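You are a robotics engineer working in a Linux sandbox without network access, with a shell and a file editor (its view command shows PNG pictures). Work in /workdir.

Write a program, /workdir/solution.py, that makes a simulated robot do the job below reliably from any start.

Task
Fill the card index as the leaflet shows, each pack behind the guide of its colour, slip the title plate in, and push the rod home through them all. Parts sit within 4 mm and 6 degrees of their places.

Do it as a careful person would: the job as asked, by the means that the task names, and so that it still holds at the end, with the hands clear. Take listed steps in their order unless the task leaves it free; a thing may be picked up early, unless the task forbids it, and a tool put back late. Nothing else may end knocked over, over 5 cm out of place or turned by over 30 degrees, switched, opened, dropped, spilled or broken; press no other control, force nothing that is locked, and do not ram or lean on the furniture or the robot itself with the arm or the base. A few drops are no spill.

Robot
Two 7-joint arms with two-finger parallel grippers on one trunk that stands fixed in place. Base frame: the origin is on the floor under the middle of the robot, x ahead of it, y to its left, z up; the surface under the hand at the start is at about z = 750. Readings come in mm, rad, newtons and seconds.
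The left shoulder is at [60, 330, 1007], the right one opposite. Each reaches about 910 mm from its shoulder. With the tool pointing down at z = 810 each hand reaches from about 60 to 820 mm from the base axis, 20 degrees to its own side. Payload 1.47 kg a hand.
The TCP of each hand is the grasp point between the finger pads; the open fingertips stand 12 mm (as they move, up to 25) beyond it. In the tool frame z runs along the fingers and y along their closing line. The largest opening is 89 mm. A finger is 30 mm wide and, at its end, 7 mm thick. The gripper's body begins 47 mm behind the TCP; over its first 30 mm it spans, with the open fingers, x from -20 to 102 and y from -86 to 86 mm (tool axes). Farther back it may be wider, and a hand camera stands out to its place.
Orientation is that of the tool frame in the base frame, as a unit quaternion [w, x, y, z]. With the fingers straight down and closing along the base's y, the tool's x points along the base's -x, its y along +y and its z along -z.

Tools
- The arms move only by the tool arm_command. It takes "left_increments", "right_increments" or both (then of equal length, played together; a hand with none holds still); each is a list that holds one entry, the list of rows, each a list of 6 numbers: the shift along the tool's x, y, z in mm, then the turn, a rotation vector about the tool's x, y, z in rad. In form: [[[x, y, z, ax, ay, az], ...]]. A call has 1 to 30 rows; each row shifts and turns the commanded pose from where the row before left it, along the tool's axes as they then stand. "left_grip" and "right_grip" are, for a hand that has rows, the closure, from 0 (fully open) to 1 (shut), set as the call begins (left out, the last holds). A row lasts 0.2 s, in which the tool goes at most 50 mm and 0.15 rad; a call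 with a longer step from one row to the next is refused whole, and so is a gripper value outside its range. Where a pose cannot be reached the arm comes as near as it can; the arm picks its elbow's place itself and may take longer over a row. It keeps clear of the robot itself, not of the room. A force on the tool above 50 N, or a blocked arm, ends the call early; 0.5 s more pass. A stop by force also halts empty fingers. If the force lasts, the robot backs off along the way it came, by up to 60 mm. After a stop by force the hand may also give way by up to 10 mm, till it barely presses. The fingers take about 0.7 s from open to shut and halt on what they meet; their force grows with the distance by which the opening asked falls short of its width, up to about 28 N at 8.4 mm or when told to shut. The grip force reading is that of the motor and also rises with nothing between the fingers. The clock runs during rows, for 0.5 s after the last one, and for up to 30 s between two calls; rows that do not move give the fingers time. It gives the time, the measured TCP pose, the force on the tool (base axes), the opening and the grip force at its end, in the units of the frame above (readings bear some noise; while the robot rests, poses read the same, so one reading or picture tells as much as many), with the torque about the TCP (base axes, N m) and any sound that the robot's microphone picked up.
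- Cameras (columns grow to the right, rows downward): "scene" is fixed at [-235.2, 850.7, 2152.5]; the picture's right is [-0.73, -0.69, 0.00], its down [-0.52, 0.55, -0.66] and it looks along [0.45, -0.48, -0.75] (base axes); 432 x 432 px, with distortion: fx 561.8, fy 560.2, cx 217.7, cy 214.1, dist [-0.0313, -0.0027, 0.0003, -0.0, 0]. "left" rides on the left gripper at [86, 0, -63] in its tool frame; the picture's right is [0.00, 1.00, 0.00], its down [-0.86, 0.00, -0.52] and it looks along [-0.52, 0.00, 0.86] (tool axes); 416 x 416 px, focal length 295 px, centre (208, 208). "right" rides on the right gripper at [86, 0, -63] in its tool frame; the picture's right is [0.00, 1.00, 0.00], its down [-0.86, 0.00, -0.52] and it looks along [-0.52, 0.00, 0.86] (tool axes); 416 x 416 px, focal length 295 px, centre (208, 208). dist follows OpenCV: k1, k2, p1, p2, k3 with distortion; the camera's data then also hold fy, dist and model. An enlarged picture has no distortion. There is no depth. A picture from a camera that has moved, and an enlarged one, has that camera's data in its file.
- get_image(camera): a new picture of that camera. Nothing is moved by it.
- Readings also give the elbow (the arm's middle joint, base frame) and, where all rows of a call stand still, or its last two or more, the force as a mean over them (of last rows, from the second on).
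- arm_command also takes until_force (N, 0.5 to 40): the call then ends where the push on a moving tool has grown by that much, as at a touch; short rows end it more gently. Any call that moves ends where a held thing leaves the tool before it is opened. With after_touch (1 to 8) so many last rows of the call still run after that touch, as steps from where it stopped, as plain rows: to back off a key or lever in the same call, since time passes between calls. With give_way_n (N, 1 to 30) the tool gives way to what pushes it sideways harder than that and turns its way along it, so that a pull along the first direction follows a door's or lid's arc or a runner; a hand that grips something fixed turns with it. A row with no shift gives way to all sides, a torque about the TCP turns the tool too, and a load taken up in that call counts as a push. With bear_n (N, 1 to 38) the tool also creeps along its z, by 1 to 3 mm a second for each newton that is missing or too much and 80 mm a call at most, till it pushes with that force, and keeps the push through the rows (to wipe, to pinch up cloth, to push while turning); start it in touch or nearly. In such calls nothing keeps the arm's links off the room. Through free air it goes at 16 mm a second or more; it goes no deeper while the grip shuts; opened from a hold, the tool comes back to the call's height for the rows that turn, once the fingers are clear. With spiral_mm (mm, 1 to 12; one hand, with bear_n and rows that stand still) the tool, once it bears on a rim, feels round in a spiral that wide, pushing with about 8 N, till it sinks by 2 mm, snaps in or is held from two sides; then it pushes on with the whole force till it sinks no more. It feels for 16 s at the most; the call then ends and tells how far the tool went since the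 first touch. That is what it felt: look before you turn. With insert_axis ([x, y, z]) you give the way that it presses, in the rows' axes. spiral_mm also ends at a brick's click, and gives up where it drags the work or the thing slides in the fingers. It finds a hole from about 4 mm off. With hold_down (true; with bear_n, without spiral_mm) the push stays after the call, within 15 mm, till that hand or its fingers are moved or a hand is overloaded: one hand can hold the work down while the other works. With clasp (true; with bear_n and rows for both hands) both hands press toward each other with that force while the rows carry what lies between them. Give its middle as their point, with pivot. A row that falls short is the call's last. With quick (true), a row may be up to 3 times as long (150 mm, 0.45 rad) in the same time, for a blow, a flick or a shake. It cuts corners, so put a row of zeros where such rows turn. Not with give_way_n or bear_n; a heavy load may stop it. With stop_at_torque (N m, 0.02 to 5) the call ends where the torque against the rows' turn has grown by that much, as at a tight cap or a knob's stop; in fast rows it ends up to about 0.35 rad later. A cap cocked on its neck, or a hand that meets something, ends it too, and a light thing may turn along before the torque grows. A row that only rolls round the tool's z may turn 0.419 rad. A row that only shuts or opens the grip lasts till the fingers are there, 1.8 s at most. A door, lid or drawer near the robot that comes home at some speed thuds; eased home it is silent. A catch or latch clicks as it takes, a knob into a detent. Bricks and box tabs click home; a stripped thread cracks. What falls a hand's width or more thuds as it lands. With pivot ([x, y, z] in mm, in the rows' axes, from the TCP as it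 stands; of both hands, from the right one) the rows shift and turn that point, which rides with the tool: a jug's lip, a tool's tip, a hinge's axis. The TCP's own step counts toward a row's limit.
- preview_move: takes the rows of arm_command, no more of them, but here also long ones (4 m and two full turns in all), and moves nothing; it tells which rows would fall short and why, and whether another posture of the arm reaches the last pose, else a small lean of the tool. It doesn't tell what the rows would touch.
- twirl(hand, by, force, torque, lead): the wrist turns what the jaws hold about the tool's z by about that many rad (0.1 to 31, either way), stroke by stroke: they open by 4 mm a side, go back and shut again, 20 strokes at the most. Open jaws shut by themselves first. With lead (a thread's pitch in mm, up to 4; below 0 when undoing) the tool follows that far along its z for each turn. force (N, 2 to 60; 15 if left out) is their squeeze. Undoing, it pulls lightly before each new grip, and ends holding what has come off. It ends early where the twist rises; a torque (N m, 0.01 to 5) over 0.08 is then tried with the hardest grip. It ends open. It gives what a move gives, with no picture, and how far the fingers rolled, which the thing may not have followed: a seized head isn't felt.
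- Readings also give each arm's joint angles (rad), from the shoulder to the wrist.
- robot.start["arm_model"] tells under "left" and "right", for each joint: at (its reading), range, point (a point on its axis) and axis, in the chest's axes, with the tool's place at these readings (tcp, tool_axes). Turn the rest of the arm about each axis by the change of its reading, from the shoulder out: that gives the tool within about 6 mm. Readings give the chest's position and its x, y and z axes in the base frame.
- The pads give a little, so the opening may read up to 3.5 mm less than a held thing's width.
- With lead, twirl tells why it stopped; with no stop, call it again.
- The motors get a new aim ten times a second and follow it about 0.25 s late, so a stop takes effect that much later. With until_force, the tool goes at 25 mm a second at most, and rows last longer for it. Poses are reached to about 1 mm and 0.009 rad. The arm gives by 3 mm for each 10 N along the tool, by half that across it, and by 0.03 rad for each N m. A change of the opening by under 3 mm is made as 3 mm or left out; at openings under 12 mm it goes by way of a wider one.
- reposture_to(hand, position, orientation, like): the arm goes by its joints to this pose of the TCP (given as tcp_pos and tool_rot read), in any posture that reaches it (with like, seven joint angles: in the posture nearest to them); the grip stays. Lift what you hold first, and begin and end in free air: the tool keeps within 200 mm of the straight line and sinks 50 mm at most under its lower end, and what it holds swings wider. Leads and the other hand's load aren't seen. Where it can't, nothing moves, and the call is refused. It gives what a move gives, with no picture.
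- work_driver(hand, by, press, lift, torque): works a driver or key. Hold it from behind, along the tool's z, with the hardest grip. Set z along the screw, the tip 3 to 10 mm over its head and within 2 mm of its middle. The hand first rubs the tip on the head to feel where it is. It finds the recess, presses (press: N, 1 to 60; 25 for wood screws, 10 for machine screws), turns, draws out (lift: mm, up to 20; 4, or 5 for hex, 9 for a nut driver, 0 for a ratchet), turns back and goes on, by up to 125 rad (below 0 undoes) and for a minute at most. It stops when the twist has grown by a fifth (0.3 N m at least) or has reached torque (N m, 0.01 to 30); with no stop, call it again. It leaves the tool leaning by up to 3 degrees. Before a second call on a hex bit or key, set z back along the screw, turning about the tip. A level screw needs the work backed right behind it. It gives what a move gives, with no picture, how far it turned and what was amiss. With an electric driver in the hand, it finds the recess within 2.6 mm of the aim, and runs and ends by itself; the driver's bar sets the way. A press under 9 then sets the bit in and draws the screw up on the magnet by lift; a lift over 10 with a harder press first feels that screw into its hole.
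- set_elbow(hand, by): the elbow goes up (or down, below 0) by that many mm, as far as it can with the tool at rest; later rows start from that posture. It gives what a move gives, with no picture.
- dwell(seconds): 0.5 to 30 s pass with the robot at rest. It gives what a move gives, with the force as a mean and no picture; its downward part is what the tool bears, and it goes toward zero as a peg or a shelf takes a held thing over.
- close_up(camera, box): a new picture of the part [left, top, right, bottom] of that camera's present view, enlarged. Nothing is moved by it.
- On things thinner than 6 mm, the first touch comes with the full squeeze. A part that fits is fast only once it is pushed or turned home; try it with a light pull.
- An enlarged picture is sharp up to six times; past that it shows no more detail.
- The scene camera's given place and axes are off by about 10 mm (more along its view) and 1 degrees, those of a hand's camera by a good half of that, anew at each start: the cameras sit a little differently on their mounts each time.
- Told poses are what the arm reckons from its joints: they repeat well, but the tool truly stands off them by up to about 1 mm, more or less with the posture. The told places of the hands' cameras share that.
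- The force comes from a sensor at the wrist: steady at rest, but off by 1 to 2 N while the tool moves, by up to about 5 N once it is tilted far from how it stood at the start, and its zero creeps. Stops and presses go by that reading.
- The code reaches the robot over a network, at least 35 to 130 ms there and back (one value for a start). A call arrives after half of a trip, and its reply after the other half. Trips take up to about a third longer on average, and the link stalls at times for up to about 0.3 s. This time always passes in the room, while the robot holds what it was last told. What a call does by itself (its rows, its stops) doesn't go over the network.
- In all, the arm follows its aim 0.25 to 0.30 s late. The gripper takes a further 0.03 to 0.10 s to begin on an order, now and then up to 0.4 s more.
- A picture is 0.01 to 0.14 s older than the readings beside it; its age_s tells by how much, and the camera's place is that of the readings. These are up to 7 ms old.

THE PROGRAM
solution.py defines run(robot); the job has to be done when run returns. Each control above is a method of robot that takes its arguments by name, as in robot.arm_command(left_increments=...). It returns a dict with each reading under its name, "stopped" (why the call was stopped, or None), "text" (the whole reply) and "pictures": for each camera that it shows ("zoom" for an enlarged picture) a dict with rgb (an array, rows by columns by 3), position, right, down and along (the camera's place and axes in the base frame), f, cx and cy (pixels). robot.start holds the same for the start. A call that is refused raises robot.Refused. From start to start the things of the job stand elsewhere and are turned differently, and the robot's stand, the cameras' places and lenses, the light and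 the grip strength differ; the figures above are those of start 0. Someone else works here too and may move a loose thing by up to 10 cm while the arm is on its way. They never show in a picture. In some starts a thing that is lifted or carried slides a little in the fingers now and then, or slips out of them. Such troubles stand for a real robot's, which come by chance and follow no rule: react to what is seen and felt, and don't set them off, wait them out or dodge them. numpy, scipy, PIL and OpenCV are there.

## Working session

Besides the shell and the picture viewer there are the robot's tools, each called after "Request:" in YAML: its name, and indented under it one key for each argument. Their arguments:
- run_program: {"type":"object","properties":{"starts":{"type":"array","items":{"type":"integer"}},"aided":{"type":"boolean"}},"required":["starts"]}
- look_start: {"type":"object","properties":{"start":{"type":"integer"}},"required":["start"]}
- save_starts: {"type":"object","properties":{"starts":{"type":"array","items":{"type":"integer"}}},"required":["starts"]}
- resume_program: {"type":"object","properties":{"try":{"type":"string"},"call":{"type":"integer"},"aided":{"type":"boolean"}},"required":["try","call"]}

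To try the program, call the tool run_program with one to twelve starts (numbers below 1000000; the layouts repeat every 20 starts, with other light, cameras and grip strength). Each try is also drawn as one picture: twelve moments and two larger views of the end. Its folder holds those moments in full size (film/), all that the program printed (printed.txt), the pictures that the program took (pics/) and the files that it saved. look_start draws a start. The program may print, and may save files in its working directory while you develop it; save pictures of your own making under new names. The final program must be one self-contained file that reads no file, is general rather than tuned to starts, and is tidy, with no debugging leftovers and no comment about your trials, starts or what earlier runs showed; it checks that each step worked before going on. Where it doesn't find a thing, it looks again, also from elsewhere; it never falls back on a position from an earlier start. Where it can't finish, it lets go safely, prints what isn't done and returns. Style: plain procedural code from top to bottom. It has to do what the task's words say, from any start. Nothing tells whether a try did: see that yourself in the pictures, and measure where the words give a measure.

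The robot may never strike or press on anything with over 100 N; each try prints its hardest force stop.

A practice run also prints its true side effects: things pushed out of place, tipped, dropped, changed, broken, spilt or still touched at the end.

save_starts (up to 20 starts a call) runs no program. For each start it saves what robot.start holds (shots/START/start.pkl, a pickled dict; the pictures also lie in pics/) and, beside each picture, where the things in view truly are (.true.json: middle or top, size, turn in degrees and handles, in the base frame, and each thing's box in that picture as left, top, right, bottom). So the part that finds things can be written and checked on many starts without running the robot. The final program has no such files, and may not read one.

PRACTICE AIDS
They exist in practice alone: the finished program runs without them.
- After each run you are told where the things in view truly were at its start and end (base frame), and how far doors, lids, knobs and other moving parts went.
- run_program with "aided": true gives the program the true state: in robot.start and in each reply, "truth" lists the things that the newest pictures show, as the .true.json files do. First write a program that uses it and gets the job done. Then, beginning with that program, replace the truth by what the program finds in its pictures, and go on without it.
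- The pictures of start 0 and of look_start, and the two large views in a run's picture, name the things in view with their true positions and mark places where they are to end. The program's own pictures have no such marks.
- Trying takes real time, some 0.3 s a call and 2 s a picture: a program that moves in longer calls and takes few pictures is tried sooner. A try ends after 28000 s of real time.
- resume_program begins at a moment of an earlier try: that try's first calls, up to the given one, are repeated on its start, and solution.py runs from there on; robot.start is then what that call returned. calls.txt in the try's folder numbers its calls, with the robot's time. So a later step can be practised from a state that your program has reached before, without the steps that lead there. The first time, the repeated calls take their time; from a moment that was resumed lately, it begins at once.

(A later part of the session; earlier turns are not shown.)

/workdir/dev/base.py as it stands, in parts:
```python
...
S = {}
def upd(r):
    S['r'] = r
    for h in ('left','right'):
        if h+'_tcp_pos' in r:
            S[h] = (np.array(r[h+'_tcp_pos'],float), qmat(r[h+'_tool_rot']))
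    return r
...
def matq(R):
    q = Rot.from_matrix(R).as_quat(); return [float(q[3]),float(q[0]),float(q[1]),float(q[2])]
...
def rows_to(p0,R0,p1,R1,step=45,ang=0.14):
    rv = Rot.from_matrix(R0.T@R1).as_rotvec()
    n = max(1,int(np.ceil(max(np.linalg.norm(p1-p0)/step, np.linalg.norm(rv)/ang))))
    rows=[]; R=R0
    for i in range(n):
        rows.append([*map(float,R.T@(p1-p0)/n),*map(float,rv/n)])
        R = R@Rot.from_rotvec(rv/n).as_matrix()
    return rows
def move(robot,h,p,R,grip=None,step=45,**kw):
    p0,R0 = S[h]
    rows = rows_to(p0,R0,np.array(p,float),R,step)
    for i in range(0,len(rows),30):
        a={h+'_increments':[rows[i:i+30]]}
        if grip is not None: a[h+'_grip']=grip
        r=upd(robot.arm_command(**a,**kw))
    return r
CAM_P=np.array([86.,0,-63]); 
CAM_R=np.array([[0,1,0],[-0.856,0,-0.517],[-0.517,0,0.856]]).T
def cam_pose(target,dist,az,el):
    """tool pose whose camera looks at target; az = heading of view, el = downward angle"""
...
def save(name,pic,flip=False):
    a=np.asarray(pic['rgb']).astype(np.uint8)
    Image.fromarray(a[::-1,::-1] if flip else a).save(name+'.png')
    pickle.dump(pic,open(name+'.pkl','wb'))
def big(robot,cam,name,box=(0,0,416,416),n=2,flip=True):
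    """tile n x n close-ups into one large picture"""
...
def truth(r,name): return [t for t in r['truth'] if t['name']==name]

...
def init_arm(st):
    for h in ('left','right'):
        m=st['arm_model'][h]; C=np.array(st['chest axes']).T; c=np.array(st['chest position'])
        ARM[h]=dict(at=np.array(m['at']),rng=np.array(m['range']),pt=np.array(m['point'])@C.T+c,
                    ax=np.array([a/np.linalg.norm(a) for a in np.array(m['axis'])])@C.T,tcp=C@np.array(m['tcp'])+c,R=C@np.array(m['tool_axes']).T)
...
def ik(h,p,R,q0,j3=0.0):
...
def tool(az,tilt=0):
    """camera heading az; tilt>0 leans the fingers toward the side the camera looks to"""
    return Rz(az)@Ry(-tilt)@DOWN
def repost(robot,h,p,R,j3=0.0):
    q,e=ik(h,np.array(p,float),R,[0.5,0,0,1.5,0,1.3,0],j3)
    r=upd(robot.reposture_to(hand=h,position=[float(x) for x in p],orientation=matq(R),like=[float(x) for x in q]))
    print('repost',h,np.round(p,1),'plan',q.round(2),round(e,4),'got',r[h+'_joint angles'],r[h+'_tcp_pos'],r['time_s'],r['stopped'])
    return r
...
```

```bash
cd /workdir && cat dev/base.py > solution.py && cat >> solution.py <<'EOF'

def run(robot):
    st=robot.start; upd(st); init_arm(st) if 'arm_model' in st else print('no model')
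    h='left'
    def rel(d,n=1,**kw):
        R=S[h][1]; r=upd(robot.arm_command(**{h+'_increments':[[[*map(float,R.T@np.array(d)/n),0,0,0]]*n]},**kw)); 
        c=truth(r,'index case')[0]
        print(d,r['time_s'],r[h+'_tcp_pos'],r[h+'_ft_force'],r[h+'_moment'],r[h+'_grip_width'],c['centre'],c['yaw'],c['tilt'],(r['stopped'] or '')[:60]); return r
    r=rel([0,0,-26],1)
    r=rel([0,0,-26],1)
    r=rel([0,0,-26],1)
    r=rel([0,0,-26],1)
    r=rel([0,0,-40],8,until_force=15)
    save('a',robot.get_image(camera='left')['pictures']['left'],True)
    save('b',robot.close_up(camera='scene',box=[170,100,290,220])['pictures']['zoom'])
    r=rel([0,0,100],3)
    # look at the left gripper with the right camera
    p,R=np.array([480,60,1050.]),tool(180)
    move(robot,'left',p,R)
    for k,(az,el,d) in enumerate([(90,5,330)]):
        p2,R2=cam_pose(p+[0,0,60],d,az,el)
        print(robot.preview_move(right_increments=[rows_to(*S['right'],p2,R2,4000,3)])['text'])
        r=upd(robot.reposture_to(hand='right',position=list(map(float,p2)),orientation=matq(R2)))
        print(r['right_joint angles'],r['right_elbow'],r['left_tcp_pos'],r['left_tool_rot'])
        big(robot,'right','g0',(52,52,364,364),2)
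        move(robot,'left',p,tool(270)); big(robot,'right','g1',(52,52,364,364),2)
        r=rel([0,0,0],5,left_grip=0.9);  big(robot,'right','g2',(130,130,286,286),2)
EOF
```

```text
(no output)
```

Request:
resume_program:
  try: "007_start16"
  call: 24
  aided: true

```text
start 16: the program ran to its end; ended at 59 s after 25 calls; force stops 0; side effects: none; picture: runs/010_start16/film.png
truly, at the start (base frame, mm): index case middle [522.0, 62.0, 794.0], turned -4.0 degrees; index pack middle [521.0, 416.0, 795.0], turned 4.0 degrees; tab guide middle [427.0, -314.0, 805.0], turned 4.0 degrees; index pack middle [529.0, 309.0, 795.0], turned 4.0 degrees; tab guide middle [420.0, -218.0, 805.0], turned 4.0 degrees; index pack middle [516.0, 488.0, 795.0], turned 4.0 degrees; tab guide middle [430.0, -345.0, 805.0], turned 4.0 degrees; index pack middle [526.0, 345.0, 795.0], turned 4.0 degrees; tab guide middle [418.0, -186.0, 805.0], turned 4.0 degrees; index pack middle [518.0, 452.0, 795.0], turned 4.0 degrees; tab guide middle [425.0, -282.0, 805.0], turned 4.0 degrees; index pack middle [524.0, 381.0, 795.0], turned 4.0 degrees; tab guide middle [423.0, -250.0, 805.0], turned 4.0 degrees; back stop middle [697.0, 244.0, 785.0], turned -37.0 degrees; title plate middle [416.0, -154.0, 778.0], turned 4.0 degrees; brass rod middle [703.0, -324.0, 770.0], turned 16.0 degrees
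truly, at the end (base frame, mm): index case middle [562.0, 96.0, 794.0], turned -4.0 degrees; index pack middle [521.0, 416.0, 795.0], turned 4.0 degrees; tab guide middle [427.0, -314.0, 805.0], turned 4.0 degrees; index pack middle [529.0, 309.0, 795.0], turned 4.0 degrees; tab guide middle [420.0, -218.0, 805.0], turned 4.0 degrees; index pack middle [516.0, 488.0, 795.0], turned 4.0 degrees; tab guide middle [430.0, -345.0, 805.0], turned 4.0 degrees; index pack middle [526.0, 345.0, 795.0], turned 4.0 degrees; tab guide middle [418.0, -186.0, 805.0], turned 4.0 degrees; index pack middle [518.0, 452.0, 795.0], turned 4.0 degrees; tab guide middle [425.0, -282.0, 805.0], turned 4.0 degrees; index pack middle [524.0, 381.0, 795.0], turned 4.0 degrees; tab guide middle [423.0, -250.0, 805.0], turned 4.0 degrees; back stop middle [697.0, 244.0, 785.0], turned -37.0 degrees; title plate middle [416.0, -154.0, 778.0], turned 4.0 degrees; brass rod middle [703.0, -324.0, 770.0], turned 16.0 degrees
[0, 0, -26] 38.8 [576.4, 61.1, 917.2] [0.3, 0.0, 0.5] [-0.02, 0.05, 0.0] 36.1 [522.0, 62.0, 794.0] -4.0 0 
[0, 0, -26] 39.8 [576.5, 61.5, 890.0] [-0.2, -0.1, -0.5] [0.02, -0.02, 0.0] 36.1 [560.0, 96.0, 794.0] -4.0 0 
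[0, 0, -26] 40.7 [575.8, 61.2, 864.5] [-0.2, -0.1, -0.1] [0.01, -0.01, 0.01] 36.1 [560.0, 96.0, 794.0] -4.0 0 
[0, 0, -26] 41.6 [576.9, 60.8, 838.7] [-0.1, 0.1, -0.1] [-0.02, 0.0, 0.02] 36.1 [560.0, 96.0, 794.0] -4.0 0 
[0, 0, -40] 44.0 [579.8, 60.8, 813.7] [-1.2, 0.3, 0.8] [-0.04, 0.02, 0.0] 36.1 [561.0, 96.0, 794.0] -4.0 0 stopped in row 8 (left hand): the force on the tool changed 
[0, 0, 100] 45.8 [580.3, 61.2, 913.3] [-0.3, 0.0, -1.1] [0.01, -0.05, 0.01] 36.1 [562.0, 96.0, 794.0] -4.0 0 
every row is in reach
[-0.068, -0.192, -0.012, 1.918, 0.932, 1.541, 1.396] [56.0, -330.1, 1305.0] [480.7, 59.6, 1050.1] [0.001, 1.0, 0.001, -0.002]
[0, 0, 0] 58.5 [479.7, 60.0, 1050.2] [-0.1, 0.1, -0.2] [-0.01, 0.0, -0.01] 7.9 [562.0, 96.0, 794.0] -4.0 0
```

```bash
cd /workdir && cat > dev/mont.py <<'EOF'
import sys
from PIL import Image
def mont(files,out='v/a.png',size=600,cols=3):
    rows=(len(files)+cols-1)//cols
    M=Image.new('RGB',(size*min(cols,len(files)),size*rows))
    for i,f in enumerate(files):
        im=Image.open(f).convert('RGB'); s=size/max(im.size)
        M.paste(im.resize((int(im.size[0]*s),int(im.size[1]*s)),Image.LANCZOS),((i%cols)*size,(i//cols)*size))
    M.save(out)
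if __name__=='__main__':
    mont(sys.argv[3:],size=int(sys.argv[1]),cols=int(sys.argv[2]))
EOF
d=runs/010_start16; python3 dev/mont.py 560 3 $d/a.png $d/b.png $d/g0.png $d/g1.png $d/g2.png
```

```text
(no output)
```

View /workdir/v/a.png

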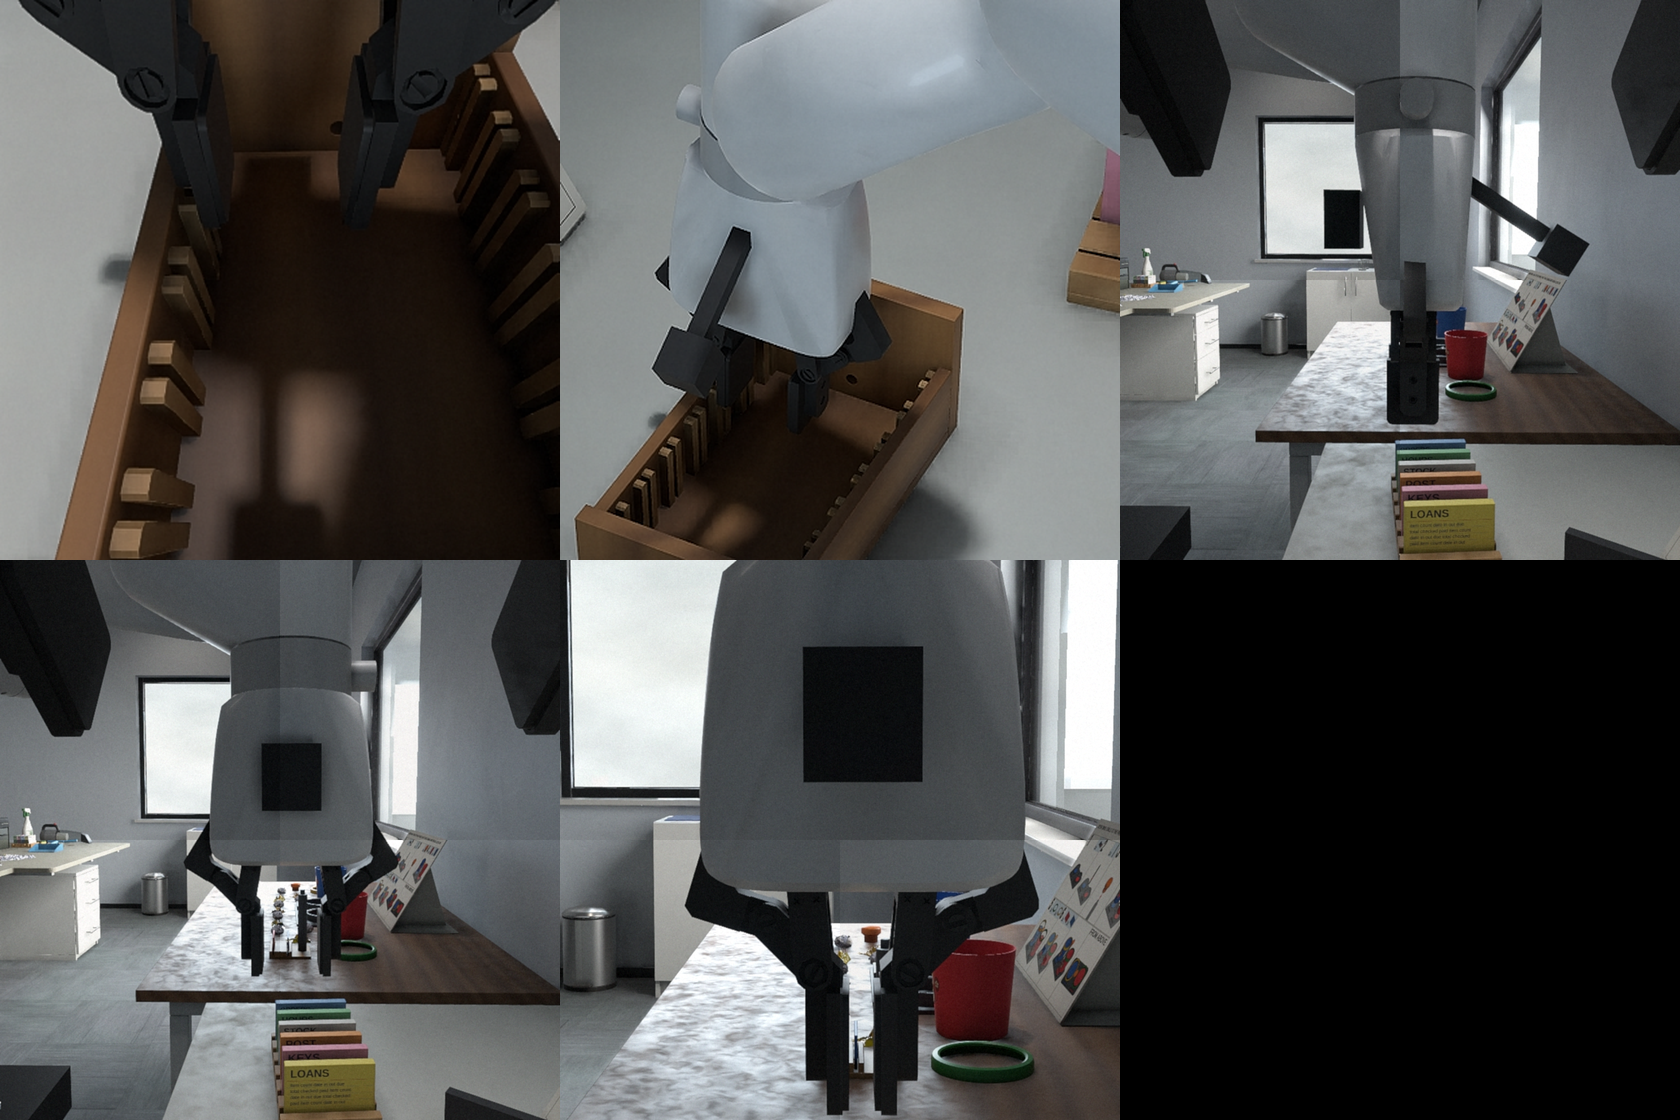

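```bash
cd /workdir && python3 -c "
import pickle,glob,numpy as np
from scipy.spatial.transform import Rotation as Rot
np.set_printoptions(precision=4,suppress=True,linewidth=200)
for f in sorted(glob.glob('runs/00[56]*/*.pkl')):
    p=pickle.load(open(f,'rb')); t,R=p['tool']
    C=np.column_stack([p['right'],p['down'],p['along']])
    print(f[-28:],(R.T@(p['position']-t)).round(1),R.T@p['along'],R.T@p['right'],p['f'],p['cx'],p['cy'],p.get('age_s'))
print(p['tiles'][0])
for s in range(6):
    st=pickle.load(open(f'shots/{s}/start.pkl','rb'))
    for h in ('left','right'):
        p=st['pictures'][h]; R=np.array(st['arm_model'][h]['tool_axes']).T; R=np.array(st['chest axes']).T@R
        print(s,h,(R.T@(p['position']-st[h+'_tcp_pos'])).round(1),R.T@p['along'],R.T@p['right'])
"
```

```text
s/005_start10/case_front.pkl [ 85.5   0.8 -64. ] [-0.5179 -0.0007  0.8555] [-0.0003  1.      0.0007] 1769.0 624.3 624.3 0.1
5_start10/case_front_top.pkl [ 86.3   0.7 -63.9] [-0.5179  0.0009  0.8554] [0.0024 1.     0.0004] 1769.0 624.3 624.3 0.097
ns/005_start10/case_side.pkl [ 85.2  -0.  -64.7] [-0.5163  0.0002  0.8564] [-0.      1.     -0.0001] 1178.7 624.0 624.0 0.091
uns/005_start10/case_top.pkl [ 86.6   0.6 -64.4] [-0.5186  0.0005  0.8549] [ 0.0001  1.     -0.0006] 1178.7 624.0 624.0 0.102
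ns/006_start16/rack_side.pkl [ 86.6  -1.  -63.9] [-0.5157 -0.0012  0.8568] [-0.0031  0.9999 -0.0004] 1178.7 624.0 624.0 0.048
uns/006_start16/rack_top.pkl [ 87.2  -2.6 -63.6] [-0.5174 -0.0024  0.8557] [-0.0049  1.     -0.0003] 1178.7 624.0 624.0 0.046
uns/006_start16/rod_side.pkl [ 85.2  -0.4 -62.8] [-0.5149  0.0006  0.8573] [0.0018 1.     0.0003] 1178.7 624.0 624.0 0.05
runs/006_start16/rod_top.pkl [ 85.2  -1.5 -63.1] [-0.5155 -0.0016  0.8569] [-0.0023  1.0001  0.0006] 1178.7 624.0 624.0 0.021
s/006_start16/sorter_end.pkl [ 85.6   1.4 -63.7] [-0.519  -0.0049  0.8547] [-0.0036  1.      0.0036] 1178.7 624.0 624.0 0.021
/006_start16/sorter_side.pkl [ 84.3   1.2 -63.7] [-0.5141  0.0069  0.8577] [ 0.0013  1.     -0.0072] 1178.7 624.0 624.0 0.027
s/006_start16/sorter_top.pkl [ 85.3  -0.3 -64. ] [-0.5157  0.0008  0.8567] [ 0.0005  1.     -0.0005] 1178.7 624.0 624.0 0.045
runs/006_start16/stop.pkl [ 86.5  -0.7 -64.4] [-0.5158 -0.001   0.8568] [0.0009 1.0001 0.0017] 1178.7 416.0 416.0 0.039
[{'position': array([536.3, 263.2, 976.3]), 'right': array([0.1251, 0.9922, 0.0038]), 'down': array([ 0.7623, -0.0985,  0.6396]), 'along': array([ 0.635 , -0.0771, -0.7687]), 'f': 1178.7, 'cx': 416.0, 'cy': 416.0, 'age_s': 0.039}, {'position': array([536.3, 263.1, 976.3]), 'right': array([0.1251, 0.9922, 0.0037]), 'down': array([ 0.7624, -0.0985,  0.6395]), 'along': array([ 0.6349, -0.0771, -0.7688]), 'f': 1178.7, 'cx': 0.0, 'cy': 416.0, 'age_s': 0.045}]
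0 left [ 85.2  -0.8 -64.8] [-0.5181 -0.0003  0.8553] [-0.001   1.     -0.0001]
0 right [ 86.3   1.4 -63.4] [-0.5182 -0.0003  0.8553] [-0.0012  1.     -0.0004]
1 left [ 85.5  -0.2 -64.2] [-0.5163 -0.0002  0.8564] [0.0002 1.     0.0003]
1 right [ 86.    1.  -62.8] [-0.5162 -0.      0.8564] [0.0001 1.     0.0001]
2 left [ 86.6   0.7 -64.5] [-0.5154 -0.0007  0.8569] [-0.0011  1.      0.0003]
2 right [ 87.   -0.6 -63. ] [-0.5153 -0.0009  0.857 ] [-0.001   1.      0.0004]
3 left [ 85.2   0.7 -64.4] [-0.5188 -0.0013  0.8549] [-0.0003  1.      0.0014]
3 right [ 87.4   0.6 -63.4] [-0.5188 -0.0011  0.855 ] [-0.0006  1.      0.0011]
4 left [ 85.6  -0.1 -64. ] [-0.5178  0.0009  0.8556] [ 0.0017  1.     -0.    ]
4 right [ 86.5   0.8 -63.2] [-0.5175  0.0011  0.8556] [ 0.0018  1.     -0.0001]
5 left [ 85.5  -0.9 -64.6] [-0.5181  0.      0.8554] [-0.0001  1.     -0.0001]
5 right [ 85.9   1.  -63.2] [-0.5181  0.0002  0.8553] [ 0.0001  1.     -0.0001]
```

```bash
cd /workdir && cat dev/base.py > solution.py && cat >> solution.py <<'EOF'

def aim(T,d,az,tilt):
    R=tool(az,tilt); al=R@CAM_R[:,2]
    return np.array(T)-d*al-R@CAM_P,R
def run(robot):
    st=robot.start; upd(st); init_arm(st)
    c=truth(st,'index case')[0]; C=np.array(c['centre'])
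    repost(robot,'right',[350,-330,1080],tool(180))
    repost(robot,'left',[350,330,1080],tool(180))
    data=[]
    for h,sg in (('left',1),('right',-1)):
        for az,tilt,d in [(180,0,300),(135,0,300),(90,0,300),(30,0,300),(90,25,280),(180,-25,300),(225,0,300),(270,0,300),(270,-25,300),(330,0,300),(250,-15,260)]:
            p,R=aim(C,d,az,tilt)
            q,e=ik(h,p,R,[0.5,0,0,1.5,0,1.3,0])
            if e>1e-3 or abs(q[6])>3.0 or p[2]<890: print('skip',h,az,tilt,p,e,q[6]); continue
            try: repost(robot,h,p,R)
            except robot.Refused as ex: print(ex); continue
            upd(robot.dwell(seconds=0.7))
            a=robot.get_image(camera=h)['pictures'][h]
            b=robot.close_up(camera=h,box=[70,70,346,346])['pictures']['zoom']
            r=upd(robot.dwell(seconds=0.5))
            t,Rt=S[h]
            print(h,az,tilt,(Rt.T@(a['position']-t)).round(1),(Rt.T@a['along']).round(4),(Rt.T@a['right']).round(4),truth(r,'index case')[0]['centre'])
            data.append(dict(h=h,full=a,zoom=b,tool=S[h],q=r[h+'_joint angles'],truth=r['truth']))
        repost(robot,h,[350,330*sg,1080],tool(180))
    pickle.dump(data,open('data.pkl','wb'))
EOF
```

```text
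(no output)
```

Request:
run_program:
  starts: [6,3]
  aided: true

```text
start 6: the program ran to its end; ended at 121 s after 109 calls; force stops 0; side effects: none; picture: runs/011_start6/film.png
truly, at the start (base frame, mm): index case middle [441.0, -33.0, 794.0], turned 124.0 degrees; index pack middle [329.0, 288.0, 795.0], turned 8.0 degrees; tab guide middle [366.0, -359.0, 805.0], turned -19.0 degrees; index pack middle [344.0, 181.0, 795.0], turned 8.0 degrees; tab guide middle [397.0, -268.0, 805.0], turned -19.0 degrees; index pack middle [318.0, 359.0, 795.0], turned 8.0 degrees; tab guide middle [355.0, -389.0, 805.0], turned -19.0 degrees; index pack middle [339.0, 217.0, 795.0], turned 8.0 degrees; tab guide middle [407.0, -238.0, 805.0], turned -19.0 degrees; index pack middle [324.0, 324.0, 795.0], turned 8.0 degrees; tab guide middle [376.0, -329.0, 805.0], turned -19.0 degrees; index pack middle [334.0, 252.0, 795.0], turned 8.0 degrees; tab guide middle [386.0, -299.0, 805.0], turned -19.0 degrees; back stop middle [520.0, 372.0, 785.0], turned -23.0 degrees; title plate middle [417.0, -208.0, 778.0], turned -19.0 degrees; brass rod middle [570.0, -279.0, 770.0], turned -16.0 degrees
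truly, at the end (base frame, mm): index case middle [441.0, -33.0, 794.0], turned 124.0 degrees; index pack middle [329.0, 288.0, 795.0], turned 8.0 degrees; tab guide middle [366.0, -359.0, 805.0], turned -19.0 degrees; index pack middle [344.0, 181.0, 795.0], turned 8.0 degrees; tab guide middle [397.0, -268.0, 805.0], turned -19.0 degrees; index pack middle [318.0, 359.0, 795.0], turned 8.0 degrees; tab guide middle [355.0, -389.0, 805.0], turned -19.0 degrees; index pack middle [339.0, 217.0, 795.0], turned 8.0 degrees; tab guide middle [407.0, -238.0, 805.0], turned -19.0 degrees; index pack middle [324.0, 324.0, 795.0], turned 8.0 degrees; tab guide middle [376.0, -329.0, 805.0], turned -19.0 degrees; index pack middle [334.0, 252.0, 795.0], turned 8.0 degrees; tab guide middle [386.0, -299.0, 805.0], turned -19.0 degrees; back stop middle [520.0, 372.0, 785.0], turned -23.0 degrees; title plate middle [417.0, -208.0, 778.0], turned -19.0 degrees; brass rod middle [570.0, -279.0, 770.0], turned -16.0 degrees
 [-2.e-04  1.e+00 -2.e-04] [441.0, -33.0, 794.0]
repost right [381.2 -67.5 987.8] plan [ 0.69 -0.2   0.    2.19  0.    1.15 -2.98] 0.0 got [0.707, -0.195, -0.017, 2.19, -0.005, 1.147, -2.974] [380.7, -66.9, 987.5] 83.5 None
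right 30 0 [ 84.9  -1.2 -61.6] [-5.171e-01 -1.000e-04  8.560e-01] [8.e-04 1.e+00 7.e-04] [441.0, -33.0, 794.0]
repost right [ 441.  -160.9  929.3] plan [ 0.23 -0.19  0.    2.42  0.56  0.89  1.45] 0.0 got [0.206, -0.192, 0.028, 2.419, 0.565, 0.89, 1.45] [440.8, -160.7, 929.6] 91.7 None
right 90 25 [ 86.1  -1.3 -61.6] [-5.169e-01  8.000e-04  8.560e-01] [ 7.e-04  1.e+00 -4.e-04] [441.0, -33.0, 794.0]
repost right [421.7 -33.  998.8] plan [ 0.8  -0.23  0.    2.31 -0.44  0.8   1.06] 0.0 got [0.763, -0.229, 0.037, 2.302, -0.424, 0.803, 1.054] [421.6, -32.4, 999.4] 96.1 None
right 180 -25 [ 85.9   0.8 -60.7] [-0.5176  0.      0.8557] [8.e-04 1.e+00 4.e-04] [441.0, -33.0, 794.0]
repost right [489.9  15.9 987.8] plan [ 0.68  0.26  0.    1.65  0.    1.23 -0.11] 0.0 got [0.689, 0.267, -0.014, 1.644, 0.007, 1.23, -0.112] [490.2, 16.5, 988.0] 100.6 None
right 225 0 [ 85.3   1.3 -61.4] [-5.17e-01 -1.00e-04  8.56e-01] [4.e-04 1.e+00 4.e-04] [441.0, -33.0, 794.0]
repost right [441.   36.1 987.8] plan [ 0.77  0.18  0.    1.76  0.    1.2  -0.8 ] 0.0 got [0.672, 0.185, 0.101, 1.754, -0.019, 1.204, -0.794] [441.3, 35.9, 987.9] 104.6 None
right 270 0 [ 84.5   1.2 -61.2] [-0.5166  0.0015  0.8562] [ 7.0e-04  1.0e+00 -1.3e-03] [441.0, -33.0, 794.0]
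repost right [441.  -52.3 998.8] plan [ 0.48 -0.16  0.    2.21  0.48  0.94 -1.35] 0.0 got [0.492, -0.155, -0.017, 2.204, 0.48, 0.942, -1.351] [441.5, -52.8, 998.8] 108.4 None
right 270 -25 [ 84.3   0.8 -62.2] [-5.159e-01 -1.000e-04  8.567e-01] [6.e-04 1.e+00 4.e-04] [441.0, -33.0, 794.0]
repost right [381.2   1.6 987.8] plan [ 0.8  -0.04  0.    2.03  0.    1.16 -1.82] 0.0001 got [0.642, -0.035, 0.159, 2.019, 0.003, 1.161, -1.822] [381.7, 2.0, 987.9] 112.3 None
right 330 0 [ 84.1  -0.6 -61.2] [-0.5169  0.0013  0.856 ] [ 1.8e-03  1.0e+00 -4.0e-04] [441.0, -33.0, 794.0]
repost right [442.9 -27.9 960.7] plan [ 0.62 -0.08  0.    2.21  0.21  0.8  -0.74] 0.0 got [0.517, -0.073, 0.098, 2.21, 0.22, 0.803, -0.744] [442.8, -27.4, 960.7] 116.7 None
right 250 -15 [ 84.7   1.  -61.2] [-5.179e-01 -7.000e-04  8.555e-01] [0.0014 1.     0.0016] [441.0, -33.0, 794.0]
repost right [ 350 -330 1080] plan [-0.   -0.64  0.    2.28  0.    1.5   0.  ] 0.0 got [0.003, -0.646, -0.003, 2.286, 0.0, 1.496, 0.0] [350.2, -330.2, 1079.6] 120.7 None

start 3: the program ran to its end; ended at 125 s after 109 calls; force stops 0; side effects: none; picture: runs/011_start3/film.png
truly, at the start (base frame, mm): index case middle [472.0, -3.0, 794.0], turned 77.0 degrees; index pack middle [439.0, 234.0, 795.0], turned -7.0 degrees; tab guide middle [410.0, -312.0, 805.0], turned -3.0 degrees; index pack middle [427.0, 127.0, 795.0], turned -7.0 degrees; tab guide middle [415.0, -217.0, 805.0], turned -3.0 degrees; index pack middle [448.0, 306.0, 795.0], turned -7.0 degrees; tab guide middle [408.0, -344.0, 805.0], turned -3.0 degrees; index pack middle [431.0, 162.0, 795.0], turned -7.0 degrees; tab guide middle [417.0, -185.0, 805.0], turned -3.0 degrees; index pack middle [444.0, 270.0, 795.0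], turned -7.0 degrees; tab guide middle [411.0, -280.0, 805.0], turned -3.0 degrees; index pack middle [435.0, 198.0, 795.0], turned -7.0 degrees; tab guide middle [413.0, -249.0, 805.0], turned -3.0 degrees; back stop middle [571.0, 203.0, 785.0], turned 30.0 degrees; title plate middle [419.0, -153.0, 778.0], turned -3.0 degrees; brass rod middle [636.0, -342.0, 770.0], turned -12.0 degrees
truly, at the end (base frame, mm): index case middle [472.0, -3.0, 794.0], turned 77.0 degrees; index pack middle [439.0, 234.0, 795.0], turned -7.0 degrees; tab guide middle [410.0, -312.0, 805.0], turned -3.0 degrees; index pack middle [427.0, 127.0, 795.0], turned -7.0 degrees; tab guide middle [415.0, -217.0, 805.0], turned -3.0 degrees; index pack middle [448.0, 306.0, 795.0], turned -7.0 degrees; tab guide middle [408.0, -344.0, 805.0], turned -3.0 degrees; index pack middle [431.0, 162.0, 795.0], turned -7.0 degrees; tab guide middle [417.0, -185.0, 805.0], turned -3.0 degrees; index pack middle [444.0, 270.0, 795.0], turned -7.0 degrees; tab guide middle [411.0, -280.0, 805.0], turned -3.0 degrees; index pack middle [435.0, 198.0, 795.0], turned -7.0 degrees; tab guide middle [413.0, -249.0, 805.0], turned -3.0 degrees; back stop middle [571.0, 203.0, 785.0], turned 30.0 degrees; title plate middle [419.0, -153.0, 778.0], turned -3.0 degrees; guide sorter middle [413.0, -248.0, 763.0], turned -3.0 degrees
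 0.8572] [1.0e-04 1.0e+00 2.2e-03] [472.0, -3.0, 794.0]
repost right [412.2 -37.5 987.8] plan [ 0.69 -0.05  0.    2.04 -0.    1.15 -2.97] 0.0 got [0.641, -0.051, 0.052, 2.037, 0.0, 1.157, -2.974] [412.3, -37.8, 987.9] 86.8 None
right 30 0 [ 87.3   0.8 -63.4] [-0.5189 -0.0029  0.8548] [-4.000e-04  9.999e-01  3.200e-03] [472.0, -3.0, 794.0]
repost right [ 472.  -130.9  929.3] plan [ 0.29 -0.07  0.    2.3   0.56  0.87  1.5 ] 0.0 got [0.302, -0.072, -0.012, 2.299, 0.56, 0.862, 1.497] [472.2, -130.9, 929.5] 95.0 None
right 90 25 [ 86.2   1.2 -62.7] [-0.5159 -0.0017  0.8567] [9.0e-04 1.0e+00 2.6e-03] [472.0, -3.0, 794.0]
repost right [452.7  -3.  998.8] plan [ 0.8  -0.09  0.    2.16 -0.43  0.8   1.06] 0.0 got [0.71, -0.086, 0.086, 2.157, -0.422, 0.803, 1.051] [452.4, -2.6, 999.0] 99.6 None
right 180 -25 [ 85.5  -0.2 -63.6] [-0.5166  0.0017  0.8563] [ 8.0e-04  1.0e+00 -1.5e-03] [472.0, -3.0, 794.0]
repost right [520.9  45.9 987.8] plan [ 0.68  0.42  0.    1.42 -0.    1.3  -0.1 ] 0.0 got [0.654, 0.421, 0.037, 1.426, -0.016, 1.292, -0.094] [521.7, 45.7, 988.1] 104.1 None
right 225 0 [ 85.5  -1.3 -63. ] [-0.5166  0.0026  0.8562] [-2.e-04  1.e+00 -3.e-03] [472.0, -3.0, 794.0]
repost right [472.   66.1 987.8] plan [ 0.77  0.34  0.    1.55 -0.    1.26 -0.81] 0.0 got [0.768, 0.332, -0.002, 1.555, -0.002, 1.253, -0.806] [472.0, 65.4, 987.4] 108.2 None
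right 270 0 [ 86.9  -0.9 -63.3] [-0.5181  0.0014  0.8553] [-8.e-04  1.e+00 -2.e-03] [472.0, -3.0, 794.0]
repost right [472.  -22.3 998.8] plan [ 0.5  -0.02  0.    2.06  0.48  0.94 -1.32] 0.0 got [0.534, -0.019, -0.031, 2.059, 0.475, 0.939, -1.323] [472.2, -22.4, 998.7] 112.0 None
right 270 -25 [ 86.8  -1.1 -62.9] [-0.5191  0.0017  0.8547] [ 8.0e-04  1.0e+00 -1.4e-03] [472.0, -3.0, 794.0]
repost right [412.2  31.6 987.8] plan [ 0.8   0.1   0.    1.86 -0.    1.18 -1.82] 0.0 got [0.675, 0.105, 0.129, 1.857, -0.017, 1.18, -1.81] [413.0, 31.8, 988.3] 116.2 None
right 330 0 [ 87.6  -0.4 -62.7] [-5.198e-01 -6.000e-04  8.543e-01] [8.0e-04 1.0e+00 1.2e-03] [472.0, -3.0, 794.0]
repost right [473.9   2.1 960.7] plan [ 0.63  0.06  0.    2.06  0.2   0.82 -0.72] 0.0 got [0.599, 0.063, 0.03, 2.056, 0.197, 0.813, -0.71] [474.5, 1.9, 960.7] 120.7 None
right 250 -15 [ 85.9  -1.1 -63. ] [-0.518   0.0026  0.8554] [ 6.0000e-04  1.0001e+00 -2.6000e-03] [472.0, -3.0, 794.0]
repost right [ 350 -330 1080] plan [ 0.   -0.64  0.    2.28 -0.    1.5   0.  ] 0.0 got [0.003, -0.644, -0.002, 2.283, -0.002, 1.497, 0.005] [350.0, -329.9, 1080.5] 124.8 None
```

```bash
cd /workdir; grep -v repost runs/011_start6/printed.txt
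```

```text
left 180 0 [ 84.8   0.4 -64.5] [-5.166e-01  5.000e-04  8.562e-01] [ 3.e-04  1.e+00 -4.e-04] [441.0, -33.0, 794.0]
left 135 0 [ 85.9   1.1 -64.2] [-0.5175  0.0018  0.8558] [ 2.2e-03  1.0e+00 -8.0e-04] [441.0, -33.0, 794.0]
left 90 0 [ 86.5   0.9 -64.6] [-0.5168  0.      0.8561] [-9.e-04  1.e+00 -6.e-04] [441.0, -33.0, 794.0]
left 30 0 [ 87.5  -0.  -64.3] [-0.5184  0.0016  0.8552] [ 0.001   1.     -0.0013] [441.0, -33.0, 794.0]
skip left 90 25 [ 441.         -160.92284005  929.29341075] 0.03255578497890487 -0.620865122185573
left 180 -25 [ 85.7   0.4 -64.6] [-5.168e-01 -1.000e-04  8.561e-01] [1.e-04 1.e+00 1.e-04] [441.0, -33.0, 794.0]
left 225 0 [ 85.2  -0.2 -64.6] [-5.164e-01  1.000e-04  8.563e-01] [8.e-04 1.e+00 2.e-04] [441.0, -33.0, 794.0]
left 270 0 [ 85.7  -0.9 -64.6] [-5.181e-01 -1.000e-04  8.553e-01] [0.0017 1.     0.0011] [441.0, -33.0, 794.0]
left 270 -25 [ 86.3  -0.8 -64.9] [-0.5166 -0.0013  0.8562] [-8.e-04  1.e+00  1.e-03] [441.0, -33.0, 794.0]
left 330 0 [ 87.   -0.8 -64.5] [-5.177e-01  4.000e-04  8.555e-01] [1.400e-03 9.999e-01 5.000e-04] [441.0, -33.0, 794.0]
left 250 -15 [ 86.   -0.7 -65. ] [-5.172e-01 -2.000e-04  8.559e-01] [6.0000e-04 1.0001e+00 7.0000e-04] [441.0, -33.0, 794.0]
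right 180 0 [ 86.    0.8 -61.5] [-0.5179  0.0012  0.8554] [0.0021 1.     0.    ] [441.0, -33.0, 794.0]
right 135 0 [ 86.4  -0.2 -61.2] [-5.179e-01  7.000e-04  8.554e-01] [1.6e-03 1.0e+00 2.0e-04] [441.0, -33.0, 794.0]
right 90 0 [ 85.9  -0.9 -61.2] [-0.517  0.     0.856] [-2.e-04  1.e+00 -2.e-04] [441.0, -33.0, 794.0]
right 30 0 [ 84.9  -1.2 -61.6] [-5.171e-01 -1.000e-04  8.560e-01] [8.e-04 1.e+00 7.e-04] [441.0, -33.0, 794.0]
right 90 25 [ 86.1  -1.3 -61.6] [-5.169e-01  8.000e-04  8.560e-01] [ 7.e-04  1.e+00 -4.e-04] [441.0, -33.0, 794.0]
right 180 -25 [ 85.9   0.8 -60.7] [-0.5176  0.      0.8557] [8.e-04 1.e+00 4.e-04] [441.0, -33.0, 794.0]
right 225 0 [ 85.3   1.3 -61.4] [-5.17e-01 -1.00e-04  8.56e-01] [4.e-04 1.e+00 4.e-04] [441.0, -33.0, 794.0]
right 270 0 [ 84.5   1.2 -61.2] [-0.5166  0.0015  0.8562] [ 7.0e-04  1.0e+00 -1.3e-03] [441.0, -33.0, 794.0]
right 270 -25 [ 84.3   0.8 -62.2] [-5.159e-01 -1.000e-04  8.567e-01] [6.e-04 1.e+00 4.e-04] [441.0, -33.0, 794.0]
right 330 0 [ 84.1  -0.6 -61.2] [-0.5169  0.0013  0.856 ] [ 1.8e-03  1.0e+00 -4.0e-04] [441.0, -33.0, 794.0]
right 250 -15 [ 84.7   1.  -61.2] [-5.179e-01 -7.000e-04  8.555e-01] [0.0014 1.     0.0016] [441.0, -33.0, 794.0]
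```

```bash
mkdir -p /workdir/src && cd /workdir && cat > src/a_geom.py <<'EOF'
import cv2
import numpy as np
from scipy.optimize import least_squares, linear_sum_assignment
from scipy.spatial.transform import Rotation

# ---------------------------------------------------------------- poses

X, Y, Z = np.eye(3)


def turn(axis, degrees):
    return Rotation.from_rotvec(np.radians(degrees) * axis).as_matrix()


def pose(place=(0, 0, 0), axes=np.eye(3)):
    T = np.eye(4)
    T[:3, :3], T[:3, 3] = axes, place
    return T


def inverse(T):
    return pose(-T[:3, :3].T @ T[:3, 3], T[:3, :3].T)


def apply(T, points):
    return np.asarray(points, float) @ T[:3, :3].T + T[:3, 3]


def shifted(T, by):
    return pose(T[:3, 3] + by, T[:3, :3])


def nudged(T, step):
    """T moved by three shifts and three turns in its own axes."""
    return T @ pose(step[:3], Rotation.from_rotvec(step[3:]).as_matrix())


def between(A, B):
    """The step that nudges A to B."""
    D = inverse(A) @ B
    return np.r_[D[:3, 3], Rotation.from_matrix(D[:3, :3]).as_rotvec()]


def apart(A, B):
    """Distance (mm) and angle (degrees) between two poses."""
    step = between(A, B)
    return np.linalg.norm(step[:3]), np.degrees(np.linalg.norm(step[3:]))


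def yaw_of(T):
    return np.degrees(np.arctan2(T[1, 0], T[0, 0]))


def wrap(degrees):
    return (degrees + 180) % 360 - 180


def spread(x, y, z, about_x, about_y, about_z):
    """An uncertainty in mm and degrees along a thing's own axes."""
    return np.r_[x, y, z, np.radians([about_x, about_y, about_z])]
EOF
cat > dev/fitgeo.py <<'EOF'
# offline tools for measuring the parts' shapes
import sys; sys.path.insert(0,'/workdir/src')
from a_geom import *
import pickle
from PIL import Image
def cam(p): 
    R=Rotation.from_matrix(np.column_stack([p['right'],p['down'],p['along']])).as_matrix()
    return pose(p['position'],R)
def proj(p,T,P):
    Q=apply(inverse(T),P); return Q[...,:2]/Q[...,2:]*p['f']+[p['cx'],p['cy']]
if __name__=='__main__':
    names=['case_top','case_front','case_front_top','case_side']
    pics={n:pickle.load(open(f'/workdir/runs/005_start10/{n}.pkl','rb')) for n in names}
    keys=dict(tf=12,L=214,tb=12,hb=62,hs=56,wi=53.5,hf=6,hz=20,hw=34,hy=6,ht=72,hbot=39,hin=31,hwin=26)
    W=61.5;H=88
    def obs(g):
        tf,L,tb,hb,hs,wi,hf,hz,hw,hy,ht,hbot,hin,hwin=[g[k] for k in keys]
        return dict(case_top=[((-W,0,H),(502,968)),((W,0,H),(1177,978)),((-W,tf,H),(504,904)),((W,tf,H),(1173,913)),((-W,L,hb),(543,19)),((W,L,hb),(1065,26)),((-W,L-tb,hb),(543,66)),((W,L-tb,hb),(1066,71)),((-W,tf,hs),(523,887)),((W,tf,hs),(1095,895)),((W,L-tb,hs),(1054,94)),((wi,L-tb,hs),(1022,93)),((wi,L-tb,hf),(972,188)),((0,L-tb,hz),(782,160))],
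          case_front=[((-W,0,H),(60,282)),((W,0,H),(1159,288)),((-W,tf,H),(84,230)),((W,tf,H),(1138,235)),((-W,0,0),(185,820)),((W,0,0),(1037,829)),((0,0,hz),(608,723)),((0,L-tb,hz),(624,100)),((-hw,-hy,ht),(309,402)),((hw,-hy,ht),(906,405)),((-hw,0,ht),(316,374)),((hw,0,ht),(902,377)),((-hw,-hy,hbot),(335,608)),((hw,-hy,hbot),(880,613))],
          case_front_top=[((W,0,H),(1241,530)),((W,tf,H),(1237,414)),((-hw,0,ht),(274,557)),((hw,0,ht),(934,559)),((-hw,-hy,ht),(273,611)),((hw,-hy,ht),(935,614)),((-hin,-hy,ht),(299,611)),((hin,-hy,ht),(908,614)),((-W,0,0),(192,664)),((W,0,0),(1037,667))],
          case_side=[((-W,0,H),(158,264)),((-W,tf,H),(210,265)),((W,tf,H),(33,722)),((W,0,0),(133,957)),((W,L,0),(1142,966)),((-W,L,hb),(1089,369)),((-W,L-tb,hb),(1041,369)),((W,L-tb,hb),(1189,824)),((-W,tf,hs),(251,395)),((-W,L-tb,hs),(1030,397)),((W,tf,hs),(111,832)),((W,L-tb,hs),(1172,843)),((-wi,L-tb,hf),(990,543)),((0,L-tb,hz),(1046,677)),((0,tf,hz),(228,671))])
    B=pose([594,-15,750],turn(Z,-92))@pose([0,-104,0])
    def res(x):
        g=dict(zip(keys,x[24:])); r=[]
        for i,n in enumerate(names):
            T=nudged(cam(pics[n]),x[6*i:6*i+6])
            for P,u in obs(g)[n]: r+=list(proj(pics[n],T,apply(B,P))-(1248-np.array(u)-0.5))
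        return np.r_[r,(x[24:]-list(keys.values()))*0.01]
    s=least_squares(res,np.r_[np.zeros(24),list(keys.values())],loss='soft_l1')
    print(dict(zip(keys,s.x[24:].round(2)))); print(np.abs(s.fun).max(),s.fun.std()); print(s.x[:24].reshape(4,6).round(4))
    pickle.dump({n:inverse(B)@nudged(cam(pics[n]),s.x[6*i:6*i+6]) for i,n in enumerate(names)},open('/workdir/dev/casecams.pkl','wb'))
EOF
python3 dev/fitgeo.py
```

```text
{'tf': np.float64(11.87), 'L': np.float64(214.14), 'tb': np.float64(12.17), 'hb': np.float64(60.06), 'hs': np.float64(51.59), 'wi': np.float64(53.94), 'hf': np.float64(8.05), 'hz': np.float64(20.1), 'hw': np.float64(34.01), 'hy': np.float64(5.79), 'ht': np.float64(75.93), 'hbot': np.float64(45.18), 'hin': np.float64(31.23), 'hwin': np.float64(26.0)}
6.080111100432077 1.326463208661969
[[-2.4176e+00 -4.0987e+00  6.1823e+00  2.3000e-03  2.3000e-03 -6.4000e-03]
 [-3.8327e+00 -3.6534e+00  5.1763e+00  8.5000e-03  6.3000e-03 -2.9000e-03]
 [-4.5046e+00 -3.0655e+00  6.4986e+00  6.9000e-03  1.0500e-02 -6.3000e-03]
 [-3.2271e+00 -2.7972e+00  5.6768e+00  8.7000e-03  1.0800e-02 -1.8000e-03]]
```

```bash
cd /workdir && cat >> dev/fitgeo.py <<'EOF'
def rectify(pic,T,origin,du,dv,ur,vr,s=0.1,grid=5):
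    u=np.arange(ur[0],ur[1],s); v=np.arange(vr[1],vr[0],-s)
    P=np.array(origin)+u[None,:,None]*np.array(du)+v[:,None,None]*np.array(dv)
    q=proj(pic,T,P).astype('f4')-0.5
    im=cv2.remap(pic['rgb'],q[...,0]+0.5,q[...,1]+0.5,cv2.INTER_CUBIC)
    im=(255*(im/255.)**0.6).astype('u1').copy()
    for a in range(int(np.ceil(ur[0])),int(ur[1])):
        x=int(round((a-ur[0])/s)); l=14 if a%10==0 else 9 if a%5==0 else 4
        cv2.line(im,(x,0),(x,l),(0,255,255)); cv2.line(im,(x,im.shape[0]-l),(x,im.shape[0]),(0,255,255))
        if a%10==0: cv2.putText(im,str(a),(x+2,26),0,0.4,(0,255,255))
    for a in range(int(np.ceil(vr[0])),int(vr[1])):
        y=int(round((vr[1]-a)/s)); l=14 if a%10==0 else 9 if a%5==0 else 4
        cv2.line(im,(0,y),(l,y),(0,255,255))
        if a%10==0: cv2.putText(im,str(a),(16,y+4),0,0.4,(0,255,255))
    return im
EOF
cat > dev/t1.py <<'EOF'
from fitgeo import *
T=pickle.load(open('/workdir/dev/casecams.pkl','rb'))
P=lambda n:pickle.load(open(f'/workdir/runs/005_start10/{n}.pkl','rb'))
a=rectify(P('case_side'),T['case_side'],(-47.5,0,0),(0,1,0),(0,0,1),(5,210),(2,58),0.125)
b=rectify(P('case_top'),T['case_top'],(0,0,48),(0,1,0),(-1,0,0),(5,210),(40,66),0.125)
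c=rectify(P('case_top'),T['case_top'],(0,0,48),(0,1,0),(-1,0,0),(5,210),(-66,-40),0.125)
d=rectify(P('case_front'),T['case_front'],(0,-5.8,0),(1,0,0),(0,0,1),(-51,51.5),(40,82),0.125)
e=rectify(P('case_front_top'),T['case_front_top'],(0,0,76),(1,0,0),(0,1,0),(-51,51.5),(-20,22),0.125)
Image.fromarray(np.vstack([a,b,c,np.hstack([d,e])])).save('/workdir/v/a.png')
EOF
cd dev && python3 t1.py >/dev/null
```

```text
(no output)
```

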